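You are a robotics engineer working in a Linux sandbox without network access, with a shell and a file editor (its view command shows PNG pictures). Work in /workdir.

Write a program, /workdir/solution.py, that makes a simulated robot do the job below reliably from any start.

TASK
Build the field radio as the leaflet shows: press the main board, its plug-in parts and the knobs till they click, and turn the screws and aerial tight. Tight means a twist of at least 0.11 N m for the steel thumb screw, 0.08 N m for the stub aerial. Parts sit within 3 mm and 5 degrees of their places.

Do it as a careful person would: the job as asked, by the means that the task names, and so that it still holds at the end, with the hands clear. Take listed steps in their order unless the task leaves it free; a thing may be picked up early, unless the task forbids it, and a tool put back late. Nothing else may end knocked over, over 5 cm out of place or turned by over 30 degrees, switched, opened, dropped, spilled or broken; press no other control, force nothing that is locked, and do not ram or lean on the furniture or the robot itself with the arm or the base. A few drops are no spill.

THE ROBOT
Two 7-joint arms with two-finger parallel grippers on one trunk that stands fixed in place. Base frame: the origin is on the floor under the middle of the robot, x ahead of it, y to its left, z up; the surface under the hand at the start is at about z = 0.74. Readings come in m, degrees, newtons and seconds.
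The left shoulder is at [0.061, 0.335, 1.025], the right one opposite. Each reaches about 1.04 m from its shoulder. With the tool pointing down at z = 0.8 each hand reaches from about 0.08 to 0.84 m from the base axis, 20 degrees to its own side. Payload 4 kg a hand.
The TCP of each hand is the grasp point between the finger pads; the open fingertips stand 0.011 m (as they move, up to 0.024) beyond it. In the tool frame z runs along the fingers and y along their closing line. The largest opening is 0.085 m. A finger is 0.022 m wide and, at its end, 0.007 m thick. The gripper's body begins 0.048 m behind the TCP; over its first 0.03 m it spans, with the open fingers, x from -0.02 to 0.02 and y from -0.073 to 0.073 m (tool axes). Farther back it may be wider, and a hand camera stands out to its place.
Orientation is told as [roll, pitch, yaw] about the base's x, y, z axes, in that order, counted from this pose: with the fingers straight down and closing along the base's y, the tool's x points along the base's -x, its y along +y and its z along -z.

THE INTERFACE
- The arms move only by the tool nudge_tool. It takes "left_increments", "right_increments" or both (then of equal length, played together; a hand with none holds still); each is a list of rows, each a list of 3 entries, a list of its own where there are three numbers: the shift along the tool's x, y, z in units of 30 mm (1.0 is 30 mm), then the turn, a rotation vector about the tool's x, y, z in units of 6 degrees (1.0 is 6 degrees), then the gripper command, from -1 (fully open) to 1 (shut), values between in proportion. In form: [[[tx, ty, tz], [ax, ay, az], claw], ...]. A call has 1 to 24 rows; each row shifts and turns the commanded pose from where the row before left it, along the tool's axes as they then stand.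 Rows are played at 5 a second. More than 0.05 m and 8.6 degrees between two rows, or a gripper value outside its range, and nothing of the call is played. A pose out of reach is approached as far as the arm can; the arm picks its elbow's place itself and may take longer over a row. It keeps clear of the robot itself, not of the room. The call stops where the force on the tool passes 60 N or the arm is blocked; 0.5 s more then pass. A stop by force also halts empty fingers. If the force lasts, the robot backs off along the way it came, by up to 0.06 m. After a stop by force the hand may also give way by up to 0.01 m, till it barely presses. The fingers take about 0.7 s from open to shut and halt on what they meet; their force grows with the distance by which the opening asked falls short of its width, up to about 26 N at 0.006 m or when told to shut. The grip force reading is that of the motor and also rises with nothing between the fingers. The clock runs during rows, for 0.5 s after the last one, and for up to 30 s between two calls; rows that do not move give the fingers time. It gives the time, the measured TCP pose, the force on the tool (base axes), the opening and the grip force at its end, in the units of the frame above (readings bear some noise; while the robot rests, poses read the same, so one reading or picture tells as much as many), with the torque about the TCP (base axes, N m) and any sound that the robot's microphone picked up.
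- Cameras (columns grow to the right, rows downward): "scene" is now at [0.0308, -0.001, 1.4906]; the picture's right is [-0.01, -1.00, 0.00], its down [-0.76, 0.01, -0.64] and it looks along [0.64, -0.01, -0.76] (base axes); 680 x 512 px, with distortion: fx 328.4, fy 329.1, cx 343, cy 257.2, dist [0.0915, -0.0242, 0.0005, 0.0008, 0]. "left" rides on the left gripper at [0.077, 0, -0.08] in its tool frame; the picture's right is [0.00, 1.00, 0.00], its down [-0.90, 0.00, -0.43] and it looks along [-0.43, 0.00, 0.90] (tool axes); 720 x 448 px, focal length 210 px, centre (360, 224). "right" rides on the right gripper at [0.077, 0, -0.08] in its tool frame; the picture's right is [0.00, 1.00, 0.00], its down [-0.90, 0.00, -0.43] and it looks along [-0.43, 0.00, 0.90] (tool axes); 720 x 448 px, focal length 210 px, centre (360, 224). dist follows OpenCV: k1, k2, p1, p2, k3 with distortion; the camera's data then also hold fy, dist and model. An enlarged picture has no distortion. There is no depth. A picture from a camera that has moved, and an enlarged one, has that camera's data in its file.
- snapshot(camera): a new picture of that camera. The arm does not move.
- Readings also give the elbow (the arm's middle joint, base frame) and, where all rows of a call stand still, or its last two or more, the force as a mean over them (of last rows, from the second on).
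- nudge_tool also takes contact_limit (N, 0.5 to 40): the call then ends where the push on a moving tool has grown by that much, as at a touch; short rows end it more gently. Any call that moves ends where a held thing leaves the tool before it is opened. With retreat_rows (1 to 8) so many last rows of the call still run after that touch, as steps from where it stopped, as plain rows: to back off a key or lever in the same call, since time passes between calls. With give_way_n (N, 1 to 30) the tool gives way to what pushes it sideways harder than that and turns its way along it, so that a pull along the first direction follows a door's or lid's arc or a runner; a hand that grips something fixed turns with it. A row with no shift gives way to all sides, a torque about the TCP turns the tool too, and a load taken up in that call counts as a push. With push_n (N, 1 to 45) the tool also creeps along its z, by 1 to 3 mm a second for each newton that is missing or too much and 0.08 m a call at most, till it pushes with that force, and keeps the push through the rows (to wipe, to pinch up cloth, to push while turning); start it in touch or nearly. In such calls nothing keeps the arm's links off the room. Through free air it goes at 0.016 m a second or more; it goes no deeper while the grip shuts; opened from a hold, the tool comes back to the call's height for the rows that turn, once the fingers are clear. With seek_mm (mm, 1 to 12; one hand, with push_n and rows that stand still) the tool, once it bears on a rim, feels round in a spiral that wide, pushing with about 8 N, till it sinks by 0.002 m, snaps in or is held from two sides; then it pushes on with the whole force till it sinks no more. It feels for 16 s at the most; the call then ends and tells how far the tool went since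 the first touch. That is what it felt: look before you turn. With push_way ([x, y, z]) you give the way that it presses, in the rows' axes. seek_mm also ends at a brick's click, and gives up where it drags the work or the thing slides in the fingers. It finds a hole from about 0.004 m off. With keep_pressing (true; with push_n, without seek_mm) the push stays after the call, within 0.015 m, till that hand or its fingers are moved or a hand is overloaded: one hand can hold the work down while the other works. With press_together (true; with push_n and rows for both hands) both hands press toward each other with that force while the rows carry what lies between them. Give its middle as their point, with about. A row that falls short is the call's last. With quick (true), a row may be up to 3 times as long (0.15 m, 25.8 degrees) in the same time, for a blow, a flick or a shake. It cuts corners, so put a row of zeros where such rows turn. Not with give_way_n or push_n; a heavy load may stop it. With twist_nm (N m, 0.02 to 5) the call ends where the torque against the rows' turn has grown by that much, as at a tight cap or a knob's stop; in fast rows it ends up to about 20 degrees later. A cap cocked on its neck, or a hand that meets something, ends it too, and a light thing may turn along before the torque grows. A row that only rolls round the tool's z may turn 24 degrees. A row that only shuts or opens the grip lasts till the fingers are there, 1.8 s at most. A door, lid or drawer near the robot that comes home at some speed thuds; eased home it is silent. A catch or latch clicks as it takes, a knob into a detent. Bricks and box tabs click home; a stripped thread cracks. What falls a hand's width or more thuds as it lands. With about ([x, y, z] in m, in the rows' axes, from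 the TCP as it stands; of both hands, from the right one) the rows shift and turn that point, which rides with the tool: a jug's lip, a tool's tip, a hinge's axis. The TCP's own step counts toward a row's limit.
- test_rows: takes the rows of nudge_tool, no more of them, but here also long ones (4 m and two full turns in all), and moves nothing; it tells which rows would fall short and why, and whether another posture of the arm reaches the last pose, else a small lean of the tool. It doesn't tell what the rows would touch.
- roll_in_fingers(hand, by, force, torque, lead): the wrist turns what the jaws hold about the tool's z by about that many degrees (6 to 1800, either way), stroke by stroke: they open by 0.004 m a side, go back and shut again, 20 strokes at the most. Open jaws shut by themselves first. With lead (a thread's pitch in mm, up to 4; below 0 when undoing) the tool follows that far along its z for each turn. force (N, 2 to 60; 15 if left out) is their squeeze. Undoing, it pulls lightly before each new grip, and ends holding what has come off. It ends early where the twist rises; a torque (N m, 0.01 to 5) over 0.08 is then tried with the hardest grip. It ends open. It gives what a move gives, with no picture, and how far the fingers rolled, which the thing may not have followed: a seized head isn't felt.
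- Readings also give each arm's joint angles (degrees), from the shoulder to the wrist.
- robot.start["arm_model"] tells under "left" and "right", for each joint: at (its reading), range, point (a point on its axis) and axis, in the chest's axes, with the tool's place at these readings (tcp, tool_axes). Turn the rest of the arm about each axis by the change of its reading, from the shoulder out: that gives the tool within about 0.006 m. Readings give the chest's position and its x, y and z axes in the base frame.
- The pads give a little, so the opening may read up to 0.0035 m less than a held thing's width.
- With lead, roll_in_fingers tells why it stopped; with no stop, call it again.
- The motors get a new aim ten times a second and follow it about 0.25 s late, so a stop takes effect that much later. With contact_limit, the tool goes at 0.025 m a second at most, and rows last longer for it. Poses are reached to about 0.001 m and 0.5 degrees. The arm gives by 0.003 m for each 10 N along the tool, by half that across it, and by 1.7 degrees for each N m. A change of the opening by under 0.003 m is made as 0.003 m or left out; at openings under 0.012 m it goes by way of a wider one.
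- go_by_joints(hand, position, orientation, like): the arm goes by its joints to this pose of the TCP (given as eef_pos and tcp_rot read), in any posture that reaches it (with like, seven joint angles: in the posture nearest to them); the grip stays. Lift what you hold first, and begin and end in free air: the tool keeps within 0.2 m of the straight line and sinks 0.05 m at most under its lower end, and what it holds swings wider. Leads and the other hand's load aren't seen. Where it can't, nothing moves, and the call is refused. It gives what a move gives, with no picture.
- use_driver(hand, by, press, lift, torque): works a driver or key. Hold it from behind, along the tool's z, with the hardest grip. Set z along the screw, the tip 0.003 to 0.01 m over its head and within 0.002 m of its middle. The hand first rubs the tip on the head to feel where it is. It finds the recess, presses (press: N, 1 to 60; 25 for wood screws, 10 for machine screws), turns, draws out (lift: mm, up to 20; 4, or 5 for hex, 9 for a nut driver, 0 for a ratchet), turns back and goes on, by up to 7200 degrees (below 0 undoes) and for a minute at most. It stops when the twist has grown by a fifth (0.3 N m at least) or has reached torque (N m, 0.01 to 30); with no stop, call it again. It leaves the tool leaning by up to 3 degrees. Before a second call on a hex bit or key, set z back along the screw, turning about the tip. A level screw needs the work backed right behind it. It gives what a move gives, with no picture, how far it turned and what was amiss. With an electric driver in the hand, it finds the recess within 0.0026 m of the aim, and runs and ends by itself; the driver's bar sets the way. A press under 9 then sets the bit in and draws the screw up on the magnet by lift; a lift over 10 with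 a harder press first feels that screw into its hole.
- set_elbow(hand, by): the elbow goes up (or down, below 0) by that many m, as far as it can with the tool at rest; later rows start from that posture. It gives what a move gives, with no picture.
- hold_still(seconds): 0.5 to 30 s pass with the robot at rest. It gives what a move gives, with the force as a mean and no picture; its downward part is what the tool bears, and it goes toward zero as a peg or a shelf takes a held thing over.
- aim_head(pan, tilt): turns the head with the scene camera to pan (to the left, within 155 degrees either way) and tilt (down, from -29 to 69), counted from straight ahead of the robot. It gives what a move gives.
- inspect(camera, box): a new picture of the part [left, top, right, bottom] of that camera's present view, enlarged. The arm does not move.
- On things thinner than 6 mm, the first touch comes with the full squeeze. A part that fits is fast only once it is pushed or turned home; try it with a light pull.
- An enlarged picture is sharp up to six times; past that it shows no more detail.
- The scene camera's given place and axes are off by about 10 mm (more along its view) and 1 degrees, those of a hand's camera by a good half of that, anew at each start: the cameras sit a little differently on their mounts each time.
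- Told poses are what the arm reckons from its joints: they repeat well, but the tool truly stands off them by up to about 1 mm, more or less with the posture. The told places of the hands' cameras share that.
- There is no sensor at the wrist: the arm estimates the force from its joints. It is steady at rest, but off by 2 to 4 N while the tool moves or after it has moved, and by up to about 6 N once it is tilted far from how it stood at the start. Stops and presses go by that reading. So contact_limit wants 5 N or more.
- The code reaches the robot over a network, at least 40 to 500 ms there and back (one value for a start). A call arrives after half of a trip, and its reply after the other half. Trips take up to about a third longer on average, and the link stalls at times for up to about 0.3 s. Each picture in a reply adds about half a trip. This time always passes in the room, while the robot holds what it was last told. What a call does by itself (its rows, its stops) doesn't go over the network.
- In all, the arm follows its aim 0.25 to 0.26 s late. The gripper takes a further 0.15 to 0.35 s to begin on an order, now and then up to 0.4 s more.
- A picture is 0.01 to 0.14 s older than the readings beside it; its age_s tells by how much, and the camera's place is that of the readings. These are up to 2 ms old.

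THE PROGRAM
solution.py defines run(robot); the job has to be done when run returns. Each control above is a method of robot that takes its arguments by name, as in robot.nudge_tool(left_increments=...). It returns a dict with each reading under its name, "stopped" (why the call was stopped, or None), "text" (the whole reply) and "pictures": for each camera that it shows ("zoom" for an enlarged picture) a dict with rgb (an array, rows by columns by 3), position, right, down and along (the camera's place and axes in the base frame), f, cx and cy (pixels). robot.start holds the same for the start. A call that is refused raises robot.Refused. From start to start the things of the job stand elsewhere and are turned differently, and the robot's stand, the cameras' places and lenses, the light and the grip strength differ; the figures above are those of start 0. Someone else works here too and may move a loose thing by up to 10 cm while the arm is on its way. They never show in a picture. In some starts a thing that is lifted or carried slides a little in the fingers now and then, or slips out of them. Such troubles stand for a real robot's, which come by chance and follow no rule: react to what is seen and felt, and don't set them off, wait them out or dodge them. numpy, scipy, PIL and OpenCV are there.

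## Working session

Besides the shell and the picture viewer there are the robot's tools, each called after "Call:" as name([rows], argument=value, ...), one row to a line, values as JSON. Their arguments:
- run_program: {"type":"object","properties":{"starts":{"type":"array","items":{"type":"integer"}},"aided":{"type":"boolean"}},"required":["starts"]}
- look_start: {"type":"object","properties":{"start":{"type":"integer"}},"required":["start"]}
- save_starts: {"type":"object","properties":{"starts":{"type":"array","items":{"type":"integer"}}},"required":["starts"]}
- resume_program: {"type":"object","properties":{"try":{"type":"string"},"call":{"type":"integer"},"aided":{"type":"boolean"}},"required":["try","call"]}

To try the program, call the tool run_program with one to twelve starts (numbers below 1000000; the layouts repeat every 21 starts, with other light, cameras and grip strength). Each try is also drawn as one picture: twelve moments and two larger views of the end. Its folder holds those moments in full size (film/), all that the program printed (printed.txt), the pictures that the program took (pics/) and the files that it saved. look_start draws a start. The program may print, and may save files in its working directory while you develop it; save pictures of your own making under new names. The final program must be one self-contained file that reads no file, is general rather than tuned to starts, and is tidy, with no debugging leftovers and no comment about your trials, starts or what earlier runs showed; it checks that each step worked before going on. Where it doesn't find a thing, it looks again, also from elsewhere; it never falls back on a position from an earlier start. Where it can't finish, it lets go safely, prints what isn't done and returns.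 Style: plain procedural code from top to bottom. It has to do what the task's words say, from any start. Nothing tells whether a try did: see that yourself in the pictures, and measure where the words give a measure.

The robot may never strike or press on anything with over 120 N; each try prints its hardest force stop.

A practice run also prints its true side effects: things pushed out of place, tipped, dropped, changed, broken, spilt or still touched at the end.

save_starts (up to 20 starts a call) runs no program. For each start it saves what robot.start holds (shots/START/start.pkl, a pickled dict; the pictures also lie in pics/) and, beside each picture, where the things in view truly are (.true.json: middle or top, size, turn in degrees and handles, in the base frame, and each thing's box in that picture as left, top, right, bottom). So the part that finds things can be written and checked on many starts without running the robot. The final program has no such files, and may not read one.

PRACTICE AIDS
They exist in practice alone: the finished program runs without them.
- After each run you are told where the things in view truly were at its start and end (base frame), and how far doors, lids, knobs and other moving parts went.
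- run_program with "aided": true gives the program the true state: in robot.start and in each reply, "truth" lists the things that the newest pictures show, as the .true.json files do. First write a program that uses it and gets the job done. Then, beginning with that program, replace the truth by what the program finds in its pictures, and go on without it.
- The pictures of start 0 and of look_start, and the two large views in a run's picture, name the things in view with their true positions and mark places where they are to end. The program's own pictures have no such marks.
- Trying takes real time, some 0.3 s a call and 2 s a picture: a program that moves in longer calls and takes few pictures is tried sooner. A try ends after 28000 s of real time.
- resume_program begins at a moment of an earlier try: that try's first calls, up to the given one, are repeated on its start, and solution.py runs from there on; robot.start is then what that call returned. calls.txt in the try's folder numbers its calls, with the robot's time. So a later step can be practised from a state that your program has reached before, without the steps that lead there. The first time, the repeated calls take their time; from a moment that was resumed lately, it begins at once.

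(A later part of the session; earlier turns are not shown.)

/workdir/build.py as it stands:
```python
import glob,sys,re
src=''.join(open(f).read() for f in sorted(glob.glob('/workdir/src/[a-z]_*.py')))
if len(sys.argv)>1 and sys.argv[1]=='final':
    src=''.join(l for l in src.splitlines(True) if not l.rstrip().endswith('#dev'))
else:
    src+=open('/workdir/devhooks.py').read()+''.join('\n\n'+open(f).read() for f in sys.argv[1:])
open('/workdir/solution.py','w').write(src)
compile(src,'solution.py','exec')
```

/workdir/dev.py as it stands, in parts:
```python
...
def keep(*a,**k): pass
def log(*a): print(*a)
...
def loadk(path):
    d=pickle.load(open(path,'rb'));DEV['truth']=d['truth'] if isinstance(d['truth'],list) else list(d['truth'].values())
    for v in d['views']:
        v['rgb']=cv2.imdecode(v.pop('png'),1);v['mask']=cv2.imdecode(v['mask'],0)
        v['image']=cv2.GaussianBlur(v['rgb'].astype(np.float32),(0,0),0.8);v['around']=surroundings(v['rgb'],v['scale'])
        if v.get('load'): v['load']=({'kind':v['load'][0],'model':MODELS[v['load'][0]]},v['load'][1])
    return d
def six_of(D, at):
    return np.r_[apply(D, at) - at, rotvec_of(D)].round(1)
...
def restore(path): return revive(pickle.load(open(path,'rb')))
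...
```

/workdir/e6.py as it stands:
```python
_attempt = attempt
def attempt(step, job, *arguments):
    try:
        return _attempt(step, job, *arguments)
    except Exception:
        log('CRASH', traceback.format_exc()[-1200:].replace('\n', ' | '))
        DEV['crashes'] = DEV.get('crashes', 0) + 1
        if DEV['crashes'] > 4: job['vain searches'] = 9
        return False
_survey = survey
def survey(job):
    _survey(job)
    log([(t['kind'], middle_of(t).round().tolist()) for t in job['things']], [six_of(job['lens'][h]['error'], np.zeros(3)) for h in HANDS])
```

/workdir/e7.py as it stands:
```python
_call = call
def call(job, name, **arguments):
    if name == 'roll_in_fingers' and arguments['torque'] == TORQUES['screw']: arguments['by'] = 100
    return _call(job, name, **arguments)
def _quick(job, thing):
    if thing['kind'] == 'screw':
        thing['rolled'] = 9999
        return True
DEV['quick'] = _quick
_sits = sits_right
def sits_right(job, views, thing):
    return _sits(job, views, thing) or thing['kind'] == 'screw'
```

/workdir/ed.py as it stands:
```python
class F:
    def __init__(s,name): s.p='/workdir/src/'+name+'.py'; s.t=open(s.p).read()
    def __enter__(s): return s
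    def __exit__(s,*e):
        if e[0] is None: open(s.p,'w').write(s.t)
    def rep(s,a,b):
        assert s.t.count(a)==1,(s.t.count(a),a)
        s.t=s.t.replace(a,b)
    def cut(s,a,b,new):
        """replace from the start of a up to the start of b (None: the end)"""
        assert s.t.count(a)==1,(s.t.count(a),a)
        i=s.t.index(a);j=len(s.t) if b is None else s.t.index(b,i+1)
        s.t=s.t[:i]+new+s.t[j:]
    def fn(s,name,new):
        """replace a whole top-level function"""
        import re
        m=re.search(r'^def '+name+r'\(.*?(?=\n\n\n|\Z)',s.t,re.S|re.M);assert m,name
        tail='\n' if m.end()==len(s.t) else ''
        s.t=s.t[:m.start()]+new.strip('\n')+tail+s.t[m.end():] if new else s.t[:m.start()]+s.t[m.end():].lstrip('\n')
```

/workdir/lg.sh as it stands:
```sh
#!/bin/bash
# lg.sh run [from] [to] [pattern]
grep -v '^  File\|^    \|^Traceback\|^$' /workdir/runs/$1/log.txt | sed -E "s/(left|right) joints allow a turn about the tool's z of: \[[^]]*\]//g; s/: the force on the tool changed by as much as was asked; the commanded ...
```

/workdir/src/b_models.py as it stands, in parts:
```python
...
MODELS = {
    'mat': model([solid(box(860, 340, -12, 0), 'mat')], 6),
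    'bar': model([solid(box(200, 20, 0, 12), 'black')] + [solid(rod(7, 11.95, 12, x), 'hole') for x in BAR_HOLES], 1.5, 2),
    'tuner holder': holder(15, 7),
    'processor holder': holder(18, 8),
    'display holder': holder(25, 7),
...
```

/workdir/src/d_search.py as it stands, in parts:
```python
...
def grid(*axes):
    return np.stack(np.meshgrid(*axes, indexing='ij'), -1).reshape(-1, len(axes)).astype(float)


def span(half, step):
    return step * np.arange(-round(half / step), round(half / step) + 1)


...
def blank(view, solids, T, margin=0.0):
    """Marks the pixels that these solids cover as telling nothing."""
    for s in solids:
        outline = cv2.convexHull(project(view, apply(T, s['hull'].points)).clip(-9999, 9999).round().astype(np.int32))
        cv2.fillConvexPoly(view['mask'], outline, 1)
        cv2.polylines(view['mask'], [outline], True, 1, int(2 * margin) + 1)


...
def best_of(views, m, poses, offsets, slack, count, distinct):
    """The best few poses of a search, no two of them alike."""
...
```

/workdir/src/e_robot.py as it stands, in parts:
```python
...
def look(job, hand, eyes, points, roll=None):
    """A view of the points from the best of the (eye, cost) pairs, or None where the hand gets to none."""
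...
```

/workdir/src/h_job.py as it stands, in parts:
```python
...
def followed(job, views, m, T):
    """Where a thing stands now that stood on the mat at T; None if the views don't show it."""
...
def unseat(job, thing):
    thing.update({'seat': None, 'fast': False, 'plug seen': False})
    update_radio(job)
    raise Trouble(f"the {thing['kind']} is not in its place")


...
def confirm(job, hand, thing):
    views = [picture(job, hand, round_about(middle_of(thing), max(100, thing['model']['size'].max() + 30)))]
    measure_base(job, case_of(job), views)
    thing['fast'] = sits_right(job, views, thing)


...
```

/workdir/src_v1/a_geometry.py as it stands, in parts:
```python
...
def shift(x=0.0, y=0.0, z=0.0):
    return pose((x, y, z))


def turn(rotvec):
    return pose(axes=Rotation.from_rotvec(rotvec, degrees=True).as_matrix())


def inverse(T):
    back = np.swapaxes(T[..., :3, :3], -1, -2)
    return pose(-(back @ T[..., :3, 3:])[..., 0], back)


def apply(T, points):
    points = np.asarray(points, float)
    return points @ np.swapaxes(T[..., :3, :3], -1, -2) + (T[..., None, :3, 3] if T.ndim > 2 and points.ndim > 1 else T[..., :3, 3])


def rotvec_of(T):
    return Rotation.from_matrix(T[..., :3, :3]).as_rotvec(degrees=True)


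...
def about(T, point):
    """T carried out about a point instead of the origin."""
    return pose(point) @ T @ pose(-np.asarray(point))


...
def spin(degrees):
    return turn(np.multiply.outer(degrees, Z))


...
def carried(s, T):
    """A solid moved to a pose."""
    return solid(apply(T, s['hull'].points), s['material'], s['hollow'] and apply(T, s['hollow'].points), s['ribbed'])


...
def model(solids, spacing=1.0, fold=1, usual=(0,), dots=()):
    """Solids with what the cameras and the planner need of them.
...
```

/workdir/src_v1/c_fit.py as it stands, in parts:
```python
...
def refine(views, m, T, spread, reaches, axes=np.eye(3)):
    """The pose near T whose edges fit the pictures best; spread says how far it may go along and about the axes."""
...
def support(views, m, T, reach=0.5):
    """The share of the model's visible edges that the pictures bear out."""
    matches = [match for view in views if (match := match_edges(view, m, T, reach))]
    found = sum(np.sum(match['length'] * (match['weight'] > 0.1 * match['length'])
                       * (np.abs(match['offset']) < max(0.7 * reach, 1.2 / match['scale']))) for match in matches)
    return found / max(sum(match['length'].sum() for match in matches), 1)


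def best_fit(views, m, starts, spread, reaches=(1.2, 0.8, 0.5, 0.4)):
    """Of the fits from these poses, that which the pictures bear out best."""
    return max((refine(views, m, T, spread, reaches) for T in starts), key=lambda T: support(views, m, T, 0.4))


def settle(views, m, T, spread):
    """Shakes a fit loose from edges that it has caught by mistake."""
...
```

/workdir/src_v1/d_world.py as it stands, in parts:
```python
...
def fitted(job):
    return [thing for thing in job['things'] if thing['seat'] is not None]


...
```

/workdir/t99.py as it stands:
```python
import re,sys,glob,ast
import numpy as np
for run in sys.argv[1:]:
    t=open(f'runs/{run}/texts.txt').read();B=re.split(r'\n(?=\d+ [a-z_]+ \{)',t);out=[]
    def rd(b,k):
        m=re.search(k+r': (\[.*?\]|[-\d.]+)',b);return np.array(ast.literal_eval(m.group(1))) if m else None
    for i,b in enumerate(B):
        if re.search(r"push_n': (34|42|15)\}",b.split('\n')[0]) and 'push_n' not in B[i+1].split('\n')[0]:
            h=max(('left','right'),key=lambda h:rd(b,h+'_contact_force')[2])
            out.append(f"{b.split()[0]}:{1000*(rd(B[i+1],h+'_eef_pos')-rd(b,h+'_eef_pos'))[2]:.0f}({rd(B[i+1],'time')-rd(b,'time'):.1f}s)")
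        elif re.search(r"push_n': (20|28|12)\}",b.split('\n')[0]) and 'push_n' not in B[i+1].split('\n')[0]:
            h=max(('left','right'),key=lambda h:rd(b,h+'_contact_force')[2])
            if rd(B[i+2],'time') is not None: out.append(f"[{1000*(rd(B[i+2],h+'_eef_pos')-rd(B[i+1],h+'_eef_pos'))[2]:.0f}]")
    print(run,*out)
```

```bash
cd /workdir && export OMP_NUM_THREADS=1 OPENBLAS_NUM_THREADS=1 && python - <<'EOF'
from ed import F
with F('h_job') as f:
    f.fn('followed','''def followed(job, views, m, before):
    """Where a thing now stands on the mat, be it shifted or tipped a little; None if the views don't show it."""
    for view in views:
        if view['load']:
            blank(view, view['load'][0]['model']['solids'], view['tool'] @ view['load'][1], 4)
    spread, free = (1.5, 1.5, 1, 0.3, 0.3, 0.7), np.full(6, 3)
    T = shift(*before[:2, 3], job['mat'][2, 3]) @ spin(rotvec_of(before)[2])
    fit = settle(views, m, best_fit(views, m, [T, refine(views, m, T, spread, (3, 2, 1.5))], spread), spread)
    if support(views, m, fit) < 0.5:
        far = best_fit(views, m, best_of(views, m, T @ spin(span(6, 1.5)), grid(span(15, 1), span(15, 1), [0]), 1, 4, 2), spread)
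        leaning = shift(z=2) @ about(turn(3 * apply(spin(np.arange(0, 360, 45)), X)), T[:3, 3]) @ T
        tipped = best_fit(views, m, [refine(views, m, start, free, (3, 2, 1.5)) for start in (before, *leaning)], free)
        fits = fit, far, settle(views, m, tipped, free)
        fit = fits[np.argmax(np.array([support(views, m, rival) for rival in fits]) - (0, 0.15, 0.2))]
    keep('followed', views, kind='bar' if m is MODELS['bar'] else 'radio', T=fit, before=T, parts=[(t['kind'], t['seat']) for t in fitted(job)]) #dev
    log('bar' if m is MODELS['bar'] else 'radio', round(support(views, m, fit), 2), six_of(fit @ inverse(T), T[:3, 3]), 'at', fit[:3, 3].round(1)) #dev
    return fit if support(views, m, fit) > 0.25 else None
''')
    f.rep('''        if not thing['clicked']:
            confirm(job, hand, thing)
        if not (-3.5 < height < 2 and (thing['clicked'] or thing['fast'])):
            unseat(job, thing)
''','''        signs = int(-3.5 < height < 2) + thing['clicked']
        if signs < 2:
            confirm(job, hand, thing)
        if signs + thing['fast'] < 2:
            unseat(job, thing)
''')
    f.rep('''    """Turns a fitted thing tight once more, or presses it home with the fingertips and feels how high it stands."""
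''','''    """Turns a fitted thing tight once more, or presses it home with the fingertips.

    A pressed thing counts as home when two of three signs say so: its click, its felt height and its look.
    """
''')
EOF
cat > t101.py <<'EOF'
from dev import *
import sys
job=restore('runs/028_start2118/ck/0304.pkl')
prev=None
for p in sys.argv[1:]:
    d=loadk(p);views=d['views']
    for v in views: v['load']=None
    parts=d['parts'];closed=any(k=='lid' for k,_ in parts)
    m=model([carried(s,seat) for k,seat in parts if not closed or k in ('case','lid','screw','knob','aerial') for s in MODELS[k]['solids']],2)
    prev=followed(job,views,m,d['before'] if prev is None else prev)
EOF
python t101.py runs/028_start2118/k/0{300,340,343,348,351,358}_followed_radio.pkl; grep -n "job\['mat'\]" src/*.py; sed -n 1,140p src/g_plan.py
```

```text
radio 0.73 [-0.1 -0.9 -0.9 -0.2 -0.   0.3] at [705.7 219.3 751.9]
radio 0.21 [ 0.4  0.5  0.5 -0.   0.2 -0.3] at [706.1 219.7 753.2]
radio 0.71 [ 1.9 -0.1  3.5 -0.2 -4.4 -0.1] at [710.4 219.7 756.3]
radio 0.76 [-0.6  0.9  3.1 -0.  -4.2  0. ] at [709.8 220.7 755.8]
radio 0.71 [ 0.1 -0.2  3.3 -0.1 -4.3 -0. ] at [709.9 220.5 756.1]
radio 0.68 [-0.1 -0.7  3.3 -0.5 -3.6  0. ] at [709.7 219.8 756.1]
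src/f_scene.py:59:    job['ground'], job['mat'] = ground, mat
src/f_scene.py:66:    level = job['mat'][2, 3] + (20 if kind in ['case'] + PLATES else 8)
src/f_scene.py:85:        poses = shift(*spot[:2], min(floors.max(), job['mat'][2, 3]) + 10 * (kind in PLATES)) @ poses
src/f_scene.py:88:            fits.append(find_tipped(seen, m, np.r_[spot[:2], job['mat'][2, 3] + m['size'][2] / 2 + 26]))
src/f_scene.py:93:        rough = best_of(seen, m, shift(*spot[:2], job['mat'][2, 3]) @ poses, grid(around, around, [0]), 1.5, 8, 2.5)
src/f_scene.py:294:    x, y, z = job['mat'][:3, 3]
src/f_scene.py:317:    mat = home_in(wide[-2:], MODELS['mat'], pose((*job['mat'][:2, 3], level), job['mat'][:3, :3]), 14)[0]
src/f_scene.py:321:    keep('survey', wide + views, mat=job['mat'], case=case['pose']) #dev
src/f_scene.py:332:        band, passes, afresh, thing['last seen'] = (thing['last seen'][1] - job['mat'][1, 3], 400), passes[:4], False, None
src/g_plan.py:71:    level, relief = job['mat'][2, 3], relief_of(job, thing)
src/h_job.py:175:    T = shift(*before[:2, 3], job['mat'][2, 3]) @ spin(rotvec_of(before)[2])


# ---------------------------------------------------------------- planning how to take a thing to its place

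# Where each thing may be pinched: the middle, the closing line, the width, and how poor a hold that is.
PINCHES = {
    'board': [((5, 0, 6), Y, 17.7, 0)],
    'lid': [((-5, 10, 30), Y, 12.2, 0)],
    'display': [((0, 0, 13), Y, 22, 0), ((0, 0, 13), X, 34, 0), ((0, 0, 7.8), Y, 28, 1.5), ((0, 0, 7.8), X, 38, 1.5)],
    'processor': [((0, -12, 13), X, 18, 5), ((0, 0, 7.8), Y, 40, 1), ((0, 0, 7.8), X, 24, 1)],
    'tuner': [((0, 0, 12.5), Y, 18, 0), ((0, 0, 12.5), X, 14.7, 0), ((0, 0, 7.8), Y, 30, 1.5), ((0, 0, 7.8), X, 21, 1.5)],
    'crystal': [((0, 0, 11.5), Y, 21, 0), ((0, 0, 11.5), X, 13, 0), ((0, 0, 8), Z, 16, 2)],
    'buzzer': [((0, 0, 12.3), apply(spin(way), Y), 15, 0) for way in (0, 30, 60)] + [((0, 0, 9), Y, 15, 0.7)],
    'battery': [((0, 0, 12), Y, 48, 0), ((0, 0, 12), X, 26, 0), ((0, 0, 9), Z, 18, 0.5)],
    'shield': [((0, 0, 13), Y, 40, 0), ((0, 0, 13), X, 30, 0)],
    'screw': [((0, 0, 20), Y, 20, 0)],
    'knob': [((0, 0, 8), Y, 22.3, 0)],
    'aerial': [((0, 0, 37), Y, 14, 0)]}
STEEPEST = {'screw': 12, 'aerial': 12, 'lid': 12, 'board': 22, 'buzzer': 25}
TORQUES = {'screw': 0.16, 'aerial': 0.12}
TIGHT, ROOMY = 7, 14
REGRIP = 5.0
SHOVE = 10


def grips_by(m, pinches):
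    """Tool poses in a thing's frame that pinch it cleanly, with their widths and costs."""
    points = np.vstack([m['edges'][:, 0], m['corners']])
    pitches = np.r_[np.arange(0, 360, 10), 175, 185]
    across, depth = grid((-5, -2.5, 0, 2.5, 5), (2, 3.5, 5, 8)).T
    grips, widths, costs = [], [], []
    for middle, line, width, cost in pinches:
        tip = fingertip(width)
        frames = (pose(middle) @ swing(Y, line) @ turn(np.outer(pitches, Y)))[:, None] @ spin([0, 180])
        for frame in frames.reshape(-1, 4, 4):
            tools = frame @ pose(np.c_[across, 0 * depth, depth - tip])
            x, y, z = np.moveaxis(apply(inverse(tools), points), -1, 0)
            clean = ~np.any((np.abs(x) < 12) & (z < tip + 0.8) & (np.abs(y) > width / 2 + 0.4) | (z < -45), 1)
            grips.extend(tools[clean])
            widths.extend([width] * clean.sum())
            costs.extend((cost + 0.4 * (across / 5) ** 2 + 9 / depth ** 2)[clean])
    return np.array(grips), np.array(widths), np.array(costs)


@functools.cache
def grips_of(kind):
    return grips_by(MODELS[kind], PINCHES[kind])


def twins_of(m, T):
    return T @ spin(np.arange(m['fold']) * 360 / m['fold'])


def ways_to_rest(kind):
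    """The directions of a thing's frame that point up when it lies at rest."""
    if kind in UPRIGHT:
        return Z[None]
    if kind in ('screw', 'aerial', 'knob', 'buzzer'):
        return np.array([X, -X] + {'screw': [-Z], 'aerial': [Z]}.get(kind, [Z, -Z]))
    m = MODELS[kind]
    planes = planes_of(ConvexHull(m['corners']))
    steady = np.ones(len(planes), bool)
    for weight in m['faces'][:, 0].mean(0) + np.r_[np.eye(3), -np.eye(3)] * 1.5:
        feet = weight - (planes @ np.r_[weight, 1])[:, None] * planes[:, :3]
        steady &= depth_in(planes, feet) > -0.01
    return -planes[steady | (kind == 'crystal') & (np.abs(planes[:, :2]).max(1) > 0.999), :3]


def free_spots(job, thing):
    """Places along the mat with room for a thing and the fingers round it."""
    level, relief = job['mat'][2, 3], relief_of(job, thing)
    radius = np.linalg.norm(thing['model']['size'][:2]) / 2
    room = cv2.distanceTransform(np.uint8(relief < level + 1), cv2.DIST_L2, 5)
    bare = cv2.distanceTransform(np.uint8((relief > level - 1) & job['bare mat']), cv2.DIST_L2, 5) > radius + 10
    merit = np.where(bare, room.clip(max=radius + 60), 0) - 0.1 * np.abs(np.arange(PLAN_SIZE[0]) + PLAN_CORNER[0] - 600)[:, None]
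    spots = []
    for first in range(0, PLAN_SIZE[1], 125):
        band = merit[:, first:first + 125]
        cell = np.add(np.unravel_index(band.argmax(), band.shape), (0, first))
        if bare[tuple(cell)] and room[tuple(cell)] > radius + 12:
            spots.append(np.r_[PLAN_CORNER + cell, level])
    return np.reshape(spots, (-1, 3))


def laid_out(job, thing, ups):
    """The poses of a thing on the free spots, with one of these directions of its frame pointing up."""
    return (pose(free_spots(job, thing))[:, None] @ laid_down(thing['model'], ups, 30)).reshape(-1, 4, 4)


def resting_places(job, thing):
    """Poses on the mat, or for screws in the bar, where a thing can be put down for a new grip."""
    kind, relief = thing['kind'], relief_of(job, thing)
    holes = [T for T in perches(job, kind) if relief[cells_of(apply(T, rod(22, 0, 0)))].max() < T[2, 3] + 10]
    places = np.concatenate([laid_out(job, thing, ways_to_rest(kind)), *(twins_of(thing['model'], T) for T in holes)])
    for point in job['spoilt']:
        places = places[np.linalg.norm(places[:, :3, 3] - point, axis=1) > 40]
    return places


def leaned(hand, tools):
    """Tool poses tipped about their fingertips toward the shoulder, as far as the arm's length demands."""
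    for _ in range(3):
        arm = arm_of(hand, shift(z=25) @ tools)
        angle = np.degrees((np.linalg.norm(arm, axis=-1) - REACH + 2).clip(0) / WRIST)
        tools = about(turn(unit(np.cross(tools[..., :3, 2], arm)) * angle[..., None]), apply(tools, 20 * Z)) @ tools
    return tools


def askew(kind, grips, leeway):
    """How ill these grips serve to press or turn a thing home."""
    tilt = angle_between(grips[:, :3, 2], -Z)
    cost = np.where(tilt < STEEPEST.get(kind, 60) + leeway, (tilt / 32) ** 2, np.inf)
    if kind in TORQUES:
        x, _, z = apply(inverse(grips), PINCHES[kind][0][0]).T
        cost += 0.4 * tilt + 0.5 * x ** 2 + 0.2 * np.abs(z - 19)
    return cost


def strain(job, hand, tools, margin=0):
    """How awkward these tool poses are for an arm, the more so within a margin of its limits; infinite where it can't take them."""
    lean, roll, lifted = lean_of(tools), np.abs(roll_of(hand, tools)), shift(z=25) @ tools
    spare = REACH - np.linalg.norm(arm_of(hand, lifted), axis=1)
    cost = (lean / 32) ** 2 + (roll / 150) ** 4 + 0.3 * (spare < 12) + 2 * (np.minimum(spare, ROLL - roll) < margin)
    cost[(lean > 61) | ~in_reach(hand, tools) | ~in_reach(hand, lifted)] = np.inf
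    for T in job['beyond'][hand]:
        alike = np.sum(tools[:, :3, :3] * T[:3, :3], (1, 2)) > 2.85
        cost[alike & (np.linalg.norm(tools[:, :3, 3] - T[:3, 3], axis=1) < 120)] = np.inf
    return cost


def picking(job, hand, tools):
    """Tool poses for a pick, leaned at need, and their costs; a lean that tips the closing line is the worse."""
    tipped = leaned(hand, tools)
    angle, skew = (angle_between(tipped[:, :3, axis], tools[:, :3, axis]) for axis in (2, 1))
    return tipped, strain(job, hand, tipped) + np.where(angle < 20, 0.4 * angle + 0.6 * skew, np.inf)


def room_round(job, thing):
    """The relief without a thing, padded by several margins, and the thing's own."""
    relief = relief_of(job, thing)
```

```bash
cd /workdir && python build.py final && python lint.py | grep -v "unused local"; python build.py e6.py e7.py
```

```text
duplicates []
unused ['run']
shadows [('hidden_by', 'blocked'), ('match_edges', 'grid'), ('match_edges', 'strips'), ('aspect', 'inside'), ('rows_of', 'move'), ('camera_pose', 'picture'), ('look_pose', 'shown'), ('cheapest_route', 'finish'), ('cheapest_route', 'grip'), ('look_at_plug', 'plug')]
lines 2522 longest 148
```

Call:
run_program(starts=[2118,2139,2102,2106], aided=true)

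```text
start 2118: the program ran to its end; ended at 1928 s after 892 calls; force stops 0; side effects: none; picture: runs/029_start2118/film.png
truly, at the start (base frame, m): orange battery middle [0.517, 0.437, 0.761], turned -136.0 degrees; radio lid middle [0.77, 0.5, 0.78], turned -90.0 degrees; green main board middle [0.645, 0.495, 0.771], turned -90.0 degrees; red tuner module middle [0.757, -0.205, 0.76], turned 143.0 degrees; blue processor module middle [0.824, 0.247, 0.76], turned -13.0 degrees; purple display module middle [0.841, -0.171, 0.761], turned 40.0 degrees; silver crystal middle [0.539, 0.157, 0.758], turned -49.0 degrees; black buzzer middle [0.549, 0.115, 0.761], turned -75.0 degrees; tin shield middle [0.629, -0.094, 0.762], turned 68.0 degrees; steel thumb screw middle [0.651, 0.027, 0.762], turned 127.0 degrees; steel thumb screw middle [0.581, 0.061, 0.762], turned 24.0 degrees; steel thumb screw middle [0.561, 0.212, 0.762], turned -29.0 degrees; steel thumb screw middle [0.493, -0.077, 0.752], turned -164.0 degrees; black radio knob middle [0.484, 0.039, 0.749], turned 172.0 degrees; black radio knob middle [0.604, -0.038, 0.761], turned 47.0 degrees; black radio knob middle [0.745, -0.089, 0.761], turned 117.0 degrees
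truly, at the end (base frame, m): orange battery middle [0.705, 0.132, 0.765], turned 90.0 degrees; radio lid middle [0.704, 0.221, 0.802], turned -90.0 degrees; blue processor module middle [0.715, 0.25, 0.774], turned -90.0 degrees; purple display module middle [0.715, 0.176, 0.774], turned -90.0 degrees; silver crystal middle [0.715, 0.227, 0.773], turned 90.0 degrees; black buzzer middle [0.715, 0.207, 0.774], turned 179.0 degrees; tin shield middle [0.715, 0.284, 0.775], turned 90.0 degrees; steel thumb screw middle [0.755, 0.32, 0.8], turned 69.0 degrees; steel thumb screw middle [0.755, 0.12, 0.8], turned 159.0 degrees; steel thumb screw middle [0.655, 0.12, 0.8], turned 76.0 degrees; steel thumb screw middle [0.655, 0.32, 0.8], turned -133.0 degrees; black radio knob middle [0.667, 0.278, 0.802], turned -108.0 degrees; black radio knob middle [0.667, 0.228, 0.802], turned 86.0 degrees; black radio knob middle [0.667, 0.178, 0.802], turned 159.0 degrees; stub aerial middle [0.712, 0.139, 0.842], turned -52.0 degrees
Trouble: the display slipped out of the fingers.
Trouble: the screw slipped out of the fingers.
The radio is built.

start 2139: the program ran to its end; ended at 1849 s after 970 calls; force stops 0; side effects: none; picture: runs/029_start2139/film.png
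truly, at the start (base frame, m): orange battery middle [0.517, 0.437, 0.761], turned -136.0 degrees; radio lid middle [0.77, 0.5, 0.78], turned -90.0 degrees; green main board middle [0.645, 0.495, 0.771], turned -90.0 degrees; red tuner module middle [0.757, -0.205, 0.76], turned 143.0 degrees; blue processor module middle [0.824, 0.247, 0.76], turned -13.0 degrees; purple display module middle [0.841, -0.171, 0.761], turned 40.0 degrees; silver crystal middle [0.539, 0.157, 0.758], turned -49.0 degrees; black buzzer middle [0.549, 0.115, 0.761], turned -75.0 degrees; tin shield middle [0.629, -0.094, 0.762], turned 68.0 degrees; steel thumb screw middle [0.651, 0.027, 0.762], turned 127.0 degrees; steel thumb screw middle [0.581, 0.061, 0.762], turned 24.0 degrees; steel thumb screw middle [0.561, 0.212, 0.762], turned -29.0 degrees; steel thumb screw middle [0.493, -0.077, 0.752], turned -164.0 degrees; black radio knob middle [0.484, 0.039, 0.749], turned 172.0 degrees; black radio knob middle [0.604, -0.038, 0.761], turned 47.0 degrees; black radio knob middle [0.745, -0.089, 0.761], turned 117.0 degrees
truly, at the end (base frame, m): radio lid middle [0.705, 0.22, 0.802], turned -90.0 degrees; green main board middle [0.716, 0.231, 0.767], turned -90.0 degrees; blue processor module middle [0.716, 0.249, 0.774], turned -90.0 degrees; purple display module middle [0.716, 0.175, 0.774], turned -90.0 degrees; silver crystal middle [0.716, 0.226, 0.773], turned -90.0 degrees; black buzzer middle [0.716, 0.206, 0.774], turned -177.0 degrees; tin shield middle [0.716, 0.283, 0.775], turned 90.0 degrees; steel thumb screw middle [0.655, 0.119, 0.8], turned -125.0 degrees; steel thumb screw middle [0.656, 0.319, 0.8], turned 68.0 degrees; steel thumb screw middle [0.756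, 0.319, 0.8], turned 87.0 degrees; steel thumb screw middle [0.755, 0.119, 0.8], turned 110.0 degrees; black radio knob middle [0.668, 0.277, 0.802], turned -55.0 degrees; black radio knob middle [0.668, 0.177, 0.802], turned 56.0 degrees; black radio knob middle [0.668, 0.227, 0.802], turned 139.0 degrees; stub aerial middle [0.713, 0.138, 0.842], turned 120.0 degrees
Trouble: the battery slipped out of the fingers.
Trouble: the aerial slipped out of the fingers.
The radio is built.

start 2102: the program ran to its end; ended at 1582 s after 892 calls; force stops 0; side effects: none; picture: runs/029_start2102/film.png
truly, at the start (base frame, m): orange battery middle [0.596, 0.136, 0.761], turned -23.0 degrees; radio lid middle [0.77, 0.4, 0.78], turned -90.0 degrees; green main board middle [0.645, 0.395, 0.771], turned -90.0 degrees; red tuner module middle [0.896, -0.112, 0.748], turned 11.0 degrees; blue processor module middle [0.616, -0.291, 0.76], turned 58.0 degrees; purple display module middle [0.755, -0.195, 0.761], turned 168.0 degrees; silver crystal middle [0.724, -0.269, 0.758], turned -126.0 degrees; black buzzer middle [0.613, -0.238, 0.761], turned 87.0 degrees; tin shield middle [0.622, -0.164, 0.762], turned -163.0 degrees; steel thumb screw middle [0.57, -0.009, 0.762], turned -126.0 degrees; steel thumb screw middle [0.54, -0.149, 0.762], turned 4.0 degrees; steel thumb screw middle [0.615, 0.081, 0.762], turned -27.0 degrees; steel thumb screw middle [0.768, -0.019, 0.762], turned -105.0 degrees; black radio knob middle [0.653, -0.043, 0.761], turned 141.0 degrees; black radio knob middle [0.531, -0.069, 0.761], turned 177.0 degrees; black radio knob middle [0.488, 0.029, 0.751], turned -89.0 degrees
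truly, at the end (base frame, m): orange battery middle [0.704, 0.032, 0.765], turned -90.0 degrees; radio lid middle [0.704, 0.119, 0.802], turned -90.0 degrees; green main board middle [0.715, 0.131, 0.767], turned -90.0 degrees; purple display module middle [0.715, 0.075, 0.774], turned -90.0 degrees; tin shield middle [0.715, 0.183, 0.775], turned 90.0 degrees; steel thumb screw middle [0.755, 0.219, 0.8], turned 148.0 degrees; steel thumb screw middle [0.655, 0.019, 0.8], turned -16.0 degrees; steel thumb screw middle [0.755, 0.019, 0.8], turned 74.0 degrees; steel thumb screw middle [0.655, 0.219, 0.8], turned -22.0 degrees; black radio knob middle [0.667, 0.177, 0.802], turned -169.0 degrees; black radio knob middle [0.667, 0.127, 0.802], turned 177.0 degrees; black radio knob middle [0.667, 0.077, 0.802], turned 175.0 degrees; stub aerial middle [0.712, 0.037, 0.842], turned -74.0 degrees; teal t-shirt middle [0.629, 0.735, 0.778], its own corners (two of the hem, then the upper outer ends) [[0.638, 0.857, 0.746], [0.619, 0.709, 0.745], [0.686, 0.729, 0.745], [0.653, 0.773, 0.75]], the middle of its top edge [0.655, 0.777, 0.77], 18% lying open; laundry basket middle [0.625, 0.74, 0.78], turned -90.0 degrees
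Trouble: the processor is not where it was.
Trouble: the screw slipped out of the fingers.
The radio is built.

start 2106: the program ran to its end; ended at 1693 s after 842 calls; force stops 0; side effects: none; picture: runs/029_start2106/film.png
truly, at the start (base frame, m): orange battery middle [0.57, 0.434, 0.761], turned 25.0 degrees; radio lid middle [0.77, 0.45, 0.78], turned -90.0 degrees; green main board middle [0.645, 0.445, 0.771], turned -90.0 degrees; red tuner module middle [0.799, 0.022, 0.76], turned 0.0 degrees; blue processor module middle [0.64, -0.157, 0.76], turned -85.0 degrees; purple display module middle [0.717, -0.277, 0.75], turned 127.0 degrees; silver crystal middle [0.775, -0.195, 0.758], turned 15.0 degrees; black buzzer middle [0.807, -0.115, 0.761], turned 37.0 degrees; tin shield middle [0.503, 0.186, 0.758], turned 83.0 degrees; steel thumb screw middle [0.553, 0.018, 0.762], turned -34.0 degrees; steel thumb screw middle [0.59, -0.092, 0.762], turned 91.0 degrees; steel thumb screw middle [0.526, -0.143, 0.762], turned -47.0 degrees; steel thumb screw middle [0.639, -0.22, 0.762], turned 63.0 degrees; black radio knob middle [0.654, 0.029, 0.761], turned -22.0 degrees; black radio knob middle [0.624, -0.015, 0.761], turned 131.0 degrees; black radio knob middle [0.608, 0.105, 0.761], turned 140.0 degrees
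truly, at the end (base frame, m): orange battery middle [0.706, 0.081, 0.765], turned -90.0 degrees; radio lid middle [0.705, 0.168, 0.802], turned -90.0 degrees; red tuner module middle [0.716, 0.233, 0.773], turned -89.0 degrees; purple display module middle [0.716, 0.125, 0.774], turned -90.0 degrees; tin shield middle [0.716, 0.233, 0.775], turned 90.0 degrees; steel thumb screw middle [0.656, 0.069, 0.8], turned 80.0 degrees; steel thumb screw middle [0.756, 0.069, 0.8], turned -172.0 degrees; steel thumb screw middle [0.656, 0.269, 0.8], turned 10.0 degrees; steel thumb screw middle [0.756, 0.269, 0.8], turned 48.0 degrees; black radio knob middle [0.668, 0.127, 0.802], turned 30.0 degrees; black radio knob middle [0.668, 0.177, 0.802], turned 151.0 degrees; black radio knob middle [0.668, 0.227, 0.802], turned 123.0 degrees; stub aerial middle [0.713, 0.086, 0.842], turned -59.0 degrees; teal t-shirt middle [0.629, 0.785, 0.778], its own corners (two of the hem, then the upper outer ends) [[0.638, 0.907, 0.746], [0.619, 0.759, 0.745], [0.686, 0.779, 0.745], [0.653, 0.823, 0.75]], the middle of its top edge [0.655, 0.827, 0.77], 18% lying open; laundry basket middle [0.625, 0.79, 0.78], turned -90.0 degrees
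Trouble: the screw slipped out of the fingers.
Trouble: the screw slipped out of the fingers.
The radio is built.
```

```bash
cd /workdir; for r in 029_start2118 029_start2139 029_start2102 029_start2106; do echo "== $r"; W=200 ./lg.sh $r 0 9999 "TROUBLE|CRASH|FELT|radio 0\.[0-4]|force on|stopped|blocked"; done; python t99.py 029_start2118 029_start2139
```

```text
== 029_start2118
[117 209s w361] {push_n: 10, seek_mm: 3} left [715.3 252.8 790.6] F [-0.3 -1.4 0.3] w 40.2 | the left tool went since the first touch: [-0.00, 0.00, -0.00] heard: snap stopped in row 8 (left hand): it
[126 227s w392] FELT processor True -1.7 <err [ 0.4 -0.4 -0.8] yaw -0 tilt 0/0>
[181 336s w530] FELT tuner True -0.5 <err [ 0.7 -0.5 -1.7] yaw -1 tilt 0/5>
[200 374s w584] {contact_limit: 5} right [590.3 155.2 800.7] F [ 0.3 -1.1 -1.1] w 0.0 | stopped in row 1 (right hand): the held thing left the tool; the commanded pose is now the measured one
[200 374s w584] TROUBLE the display slipped out of the fingers
[242 448s w672] {push_n: 10, seek_mm: 3} left [715.2 175.6 798.1] F [ 1. -0.5 -0.2] w 21.8 | the left tool went since the first touch: [-0.00, 0.00, -0.00] heard: snap stopped in row 8 (left hand): it
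[252 466s w698] FELT display True -1.8 <err [-0.1 -0.7 0.6] yaw -0 tilt 1/3>
[405 750s w1094] FELT shield True -1.0 <err [-0.3 -0.6 -0.7] yaw 0 tilt 0/0>
[449 831s w1229] {} left [563.9 218.3 816.8] F [0.9 0.4 0. ] w 0.0 | stopped in row 4 (left hand): the held thing left the tool; the commanded pose is now the measured one
[449 831s w1229] TROUBLE the screw slipped out of the fingers
[584 1102s w1757] {push_n: 10, seek_mm: 3} left [654.5 119.8 829.4] F [ 0.9 -0.8 -1.4] w 19.5 | the left tool went since the first touch: [-0.00, -0.00, -0.00] stopped in row 8 (left hand): it sank an
[777 1565s w2576] FELT knob True -1.9 <err [ 0.5 -0.4 -0.2] tilt 1/0>
[871 1772s w2991] roll_in_fingers {hand: left, by: 540, torque: 0.12, lead: 1.0} left [708.7 138.1 853.6] F [-0.2 0.5 -0.2] w 22.6 | fingers rolled: 18.0 strokes: 2 stopped: the twist at the wrist ros
[882 1908s w3368] roll_in_fingers {hand: left, by: 540, torque: 0.12, lead: 1.0} left [712. 137.3 849.4] F [-0.3 -0.1 0.3] w 23.8 | fingers rolled: 312.0 strokes: 4 stopped: the twist at the wrist ros
== 029_start2139
[117 187s w372] {push_n: 10, seek_mm: 3} left [714.2 252.4 792.9] F [-0.1 -0.4 0.9] w 40.0 | the left tool went since the first touch: [0, 0.00, -0.00] heard: snap stopped in row 8 (left hand): it san
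[126 202s w400] FELT processor True -1.2 <err [-0.1 0.3 -0.8] yaw -0 tilt 0/0>
[173 288s w523] {push_n: 10, seek_mm: 3} left [715. 284.1 793.7] F [0.3 0.4 0.7] w 30.1 | the left tool went since the first touch: [0.00, 0.00, -0.00] heard: snap stopped in row 8 (left hand): it san
[183 306s w549] FELT tuner True -0.0 <err [-0.4 -0.2 -0.4] yaw -0 tilt 0/1>
[227 387s w669] {push_n: 10, seek_mm: 3} left [714.7 175. 803. ] F [-0.1 0. -0.7] w 22.1 | the left tool went since the first touch: [0.00, 0.00, -0.00] heard: snap stopped in row 8 (left hand): it sa
[237 406s w694] FELT display True -1.2 <err [ 0.3 -0.2 0.7] yaw 0 tilt 0/0>
[343 593s w965] {} left [579.9 333.7 823.1] F [-1.2 -0.4 -1.1] w 9.9 | stopped in row 7 (left hand): the held thing left the tool; the commanded pose is now the measured one
[343 593s w965] TROUBLE the battery slipped out of the fingers
[412 678s w1104] FELT shield True -0.9 <err [-0.8 0.2 -0.3] yaw -0 tilt 0/0>
[788 1444s w2511] {push_n: 10, seek_mm: 3} left [664.4 226.6 822.1] F [-1.2 -1.1 0.2] w 21.6 | the left tool went since the first touch: [-0.00, 0, -0.00] stopped in row 8 (left hand): it sank and bea
[813 1478s w2590] {push_n: 10, seek_mm: 3} left [667. 176.8 821.3] F [-1.9 -1. -0.8] w 21.6 | the left tool went since the first touch: [-0.00, 0.00, -0.00] stopped in row 8 (left hand): it sank and b
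[871 1583s w2823] FELT knob True -0.1 <err [-0.9 -0. -1.6] tilt 0/0>
[886 1602s w2864] {} left [694.4 9.6 873.5] F [-2. -1.4 1.2] w 0.0 | stopped in row 4 (left hand): the held thing left the tool; the commanded pose is now the measured one
[886 1602s w2864] TROUBLE the aerial slipped out of the fingers
[950 1811s w3371] roll_in_fingers {hand: left, by: 540, torque: 0.12, lead: 1.0} left [713.6 138. 849.6] F [-1.8 -1.1 -0.3] w 22.4 | fingers rolled: 312.0 strokes: 4 stopped: the twist at the wrist ro
[966 1844s w3429] FELT knob True -2.3 <err [ 0.6 -1.3 1.6] tilt 1/0>
== 029_start2102
[105 157s w291] TROUBLE the processor is not where it was
[201 317s w520] {push_n: 10, seek_mm: 3} left [714. 150.4 790.5] F [-1.2 -1. 1. ] w 40.0 | the left tool went since the first touch: [0, 0.00, -0.00] heard: snap stopped in row 8 (left hand): it sank 
[210 333s w542] FELT processor True -1.7 <err [-0.3 0.2 -0.7] yaw 0 tilt 0/1>
[283 465s w726] FELT tuner True -0.8 <err [ 0.2 -0.6 -0.1] yaw 0 tilt 0/2>
[308 508s w814] {push_n: 10, seek_mm: 3} right [714.7 71.9 792.2] F [ 1. -0.6 1. ] w 28.1 | the right tool went since the first touch: [-0.00, -0.00, -0.00] heard: snap stopped in row 8 (right hand): 
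[320 529s w846] FELT display True -1.6 <err [0.5 0.1 0.8] yaw 0 tilt 0/2>
[451 735s w1158] {push_n: 10, seek_mm: 3} left [714.3 186.9 795.1] F [-2.3 -1.8 1.7] w 40.0 | the left tool went since the first touch: [-0.00, 0.00, -0.00] heard: snap stopped in row 8 (left hand): i
[461 753s w1187] FELT shield True -1.0 <err [ 0. 0.3 -0.6] yaw 0 tilt 0/0>
[476 779s w1230] FELT battery True -1.6 <err [0.2 0.4 0.7] yaw 0 tilt 0/0>
[661 1093s w1798] {} left [566.2 -64.5 829.8] F [-1.2 -1.2 -0.4] w 0.0 | stopped in row 3 (left hand): the held thing left the tool; the commanded pose is now the measured one
[661 1093s w1798] TROUBLE the screw slipped out of the fingers
[868 1424s w2454] roll_in_fingers {hand: right, by: 540, torque: 0.12, lead: 1.0} right [709.5 35.9 856.3] F [ 0.8 0.8 -1.3] w 22.8 | fingers rolled: 28.0 strokes: 2 stopped: the twist at the wrist ro
[882 1564s w2766] roll_in_fingers {hand: left, by: 540, torque: 0.12, lead: 1.0} left [711.3 37.7 849.1] F [-2.7 -0.8 0.8] w 22.3 | fingers rolled: 302.0 strokes: 4 stopped: the twist at the wrist ros
== 029_start2106
[117 199s w351] {push_n: 10, seek_mm: 3} left [715.7 203.9 792.1] F [-1.6 -0.3 2.6] w 39.9 | the left tool went since the first touch: [0.00, -0.00, -0.00] heard: snap stopped in row 8 (left hand): it
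[126 216s w382] FELT processor True -2.0 <err [ 0.5 0.3 -0.7] yaw -0 tilt 0/0>
[168 302s w513] {push_n: 10, seek_mm: 3} left [715.4 234.8 793. ] F [0.6 0.4 2.7] w 30.0 | the left tool went since the first touch: [-0.00, 0.00, -0.00] heard: snap stopped in row 8 (left hand): it s
[178 320s w542] FELT tuner True -0.1 <err [ 0.7 0.7 -0.4] yaw -1 tilt 0/0>
[232 421s w678] FELT display True -1.1 <err [0.4 1.1 0.3] yaw 0 tilt 0/0>
[409 762s w1189] FELT shield True -1.3 <err [0.3 0.1 0. ] yaw 0 tilt 0/0>
[523 980s w1579] TROUBLE the screw slipped out of the fingers
[640 1198s w1950] {} left [568.7 -75.5 829.2] F [-0.7 -0.9 -1.4] w 0.0 | stopped in row 3 (left hand): the held thing left the tool; the commanded pose is now the measured one
[640 1198s w1950] TROUBLE the screw slipped out of the fingers
[707 1316s w2189] {push_n: 10, seek_mm: 3} left [751.6 71.6 827.8] F [ 1.4 -0.2 2.7] w 20.1 | the left tool went since the first touch: [-0.00, 0.00, -0.00] stopped in row 8 (left hand): it sank and b
[712 1330s w2241] radio 0.48 [-0.1 0.7 -1.3 0.1 0.1 0. ] at [705.6 171.5 750.7]
[732 1369s w2315] {push_n: 10, seek_mm: 3} left [667.8 178.7 822.3] F [ 0.1 -0.2 1.4] w 21.7 | the left tool went since the first touch: [-0.00, 0, -0.00] stopped in row 8 (left hand): it sank and bea
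[758 1411s w2408] {push_n: 10, seek_mm: 3} left [666.4 128.8 821.3] F [0.6 0. 2.4] w 21.7 | the left tool went since the first touch: [-0.00, 0.00, -0.00] stopped in row 8 (left hand): it sank and bea
[782 1450s w2494] {push_n: 10, seek_mm: 3} left [668. 228.1 819.2] F [0.4 1.2 3.2] w 21.7 | the left tool went since the first touch: [-0.00, 0.00, -0.00] stopped in row 8 (left hand): it sank and bea
[830 1666s w3029] roll_in_fingers {hand: left, by: 540, torque: 0.12, lead: 1.0} left [713.6 86.4 849.6] F [ 1. -0.1 0.5] w 22.8 | fingers rolled: 363.0 strokes: 5 stopped: the twist at the wrist rose
029_start2118 [24] [24] 126:12(1.7s) [24] 181:12(1.7s) [24] 252:11(1.7s) [24] [25] [31] [24] 405:12(1.8s) [34] [20] 777:14(1.7s) [26] [27]
029_start2139 [21] [26] 126:12(1.4s) [25] 183:11(1.5s) [23] 237:11(1.6s) [25] [25] [32] [25] 412:10(1.4s) [32] [25] [24] [6] 871:15(1.3s) 966:14(1.3s)
```

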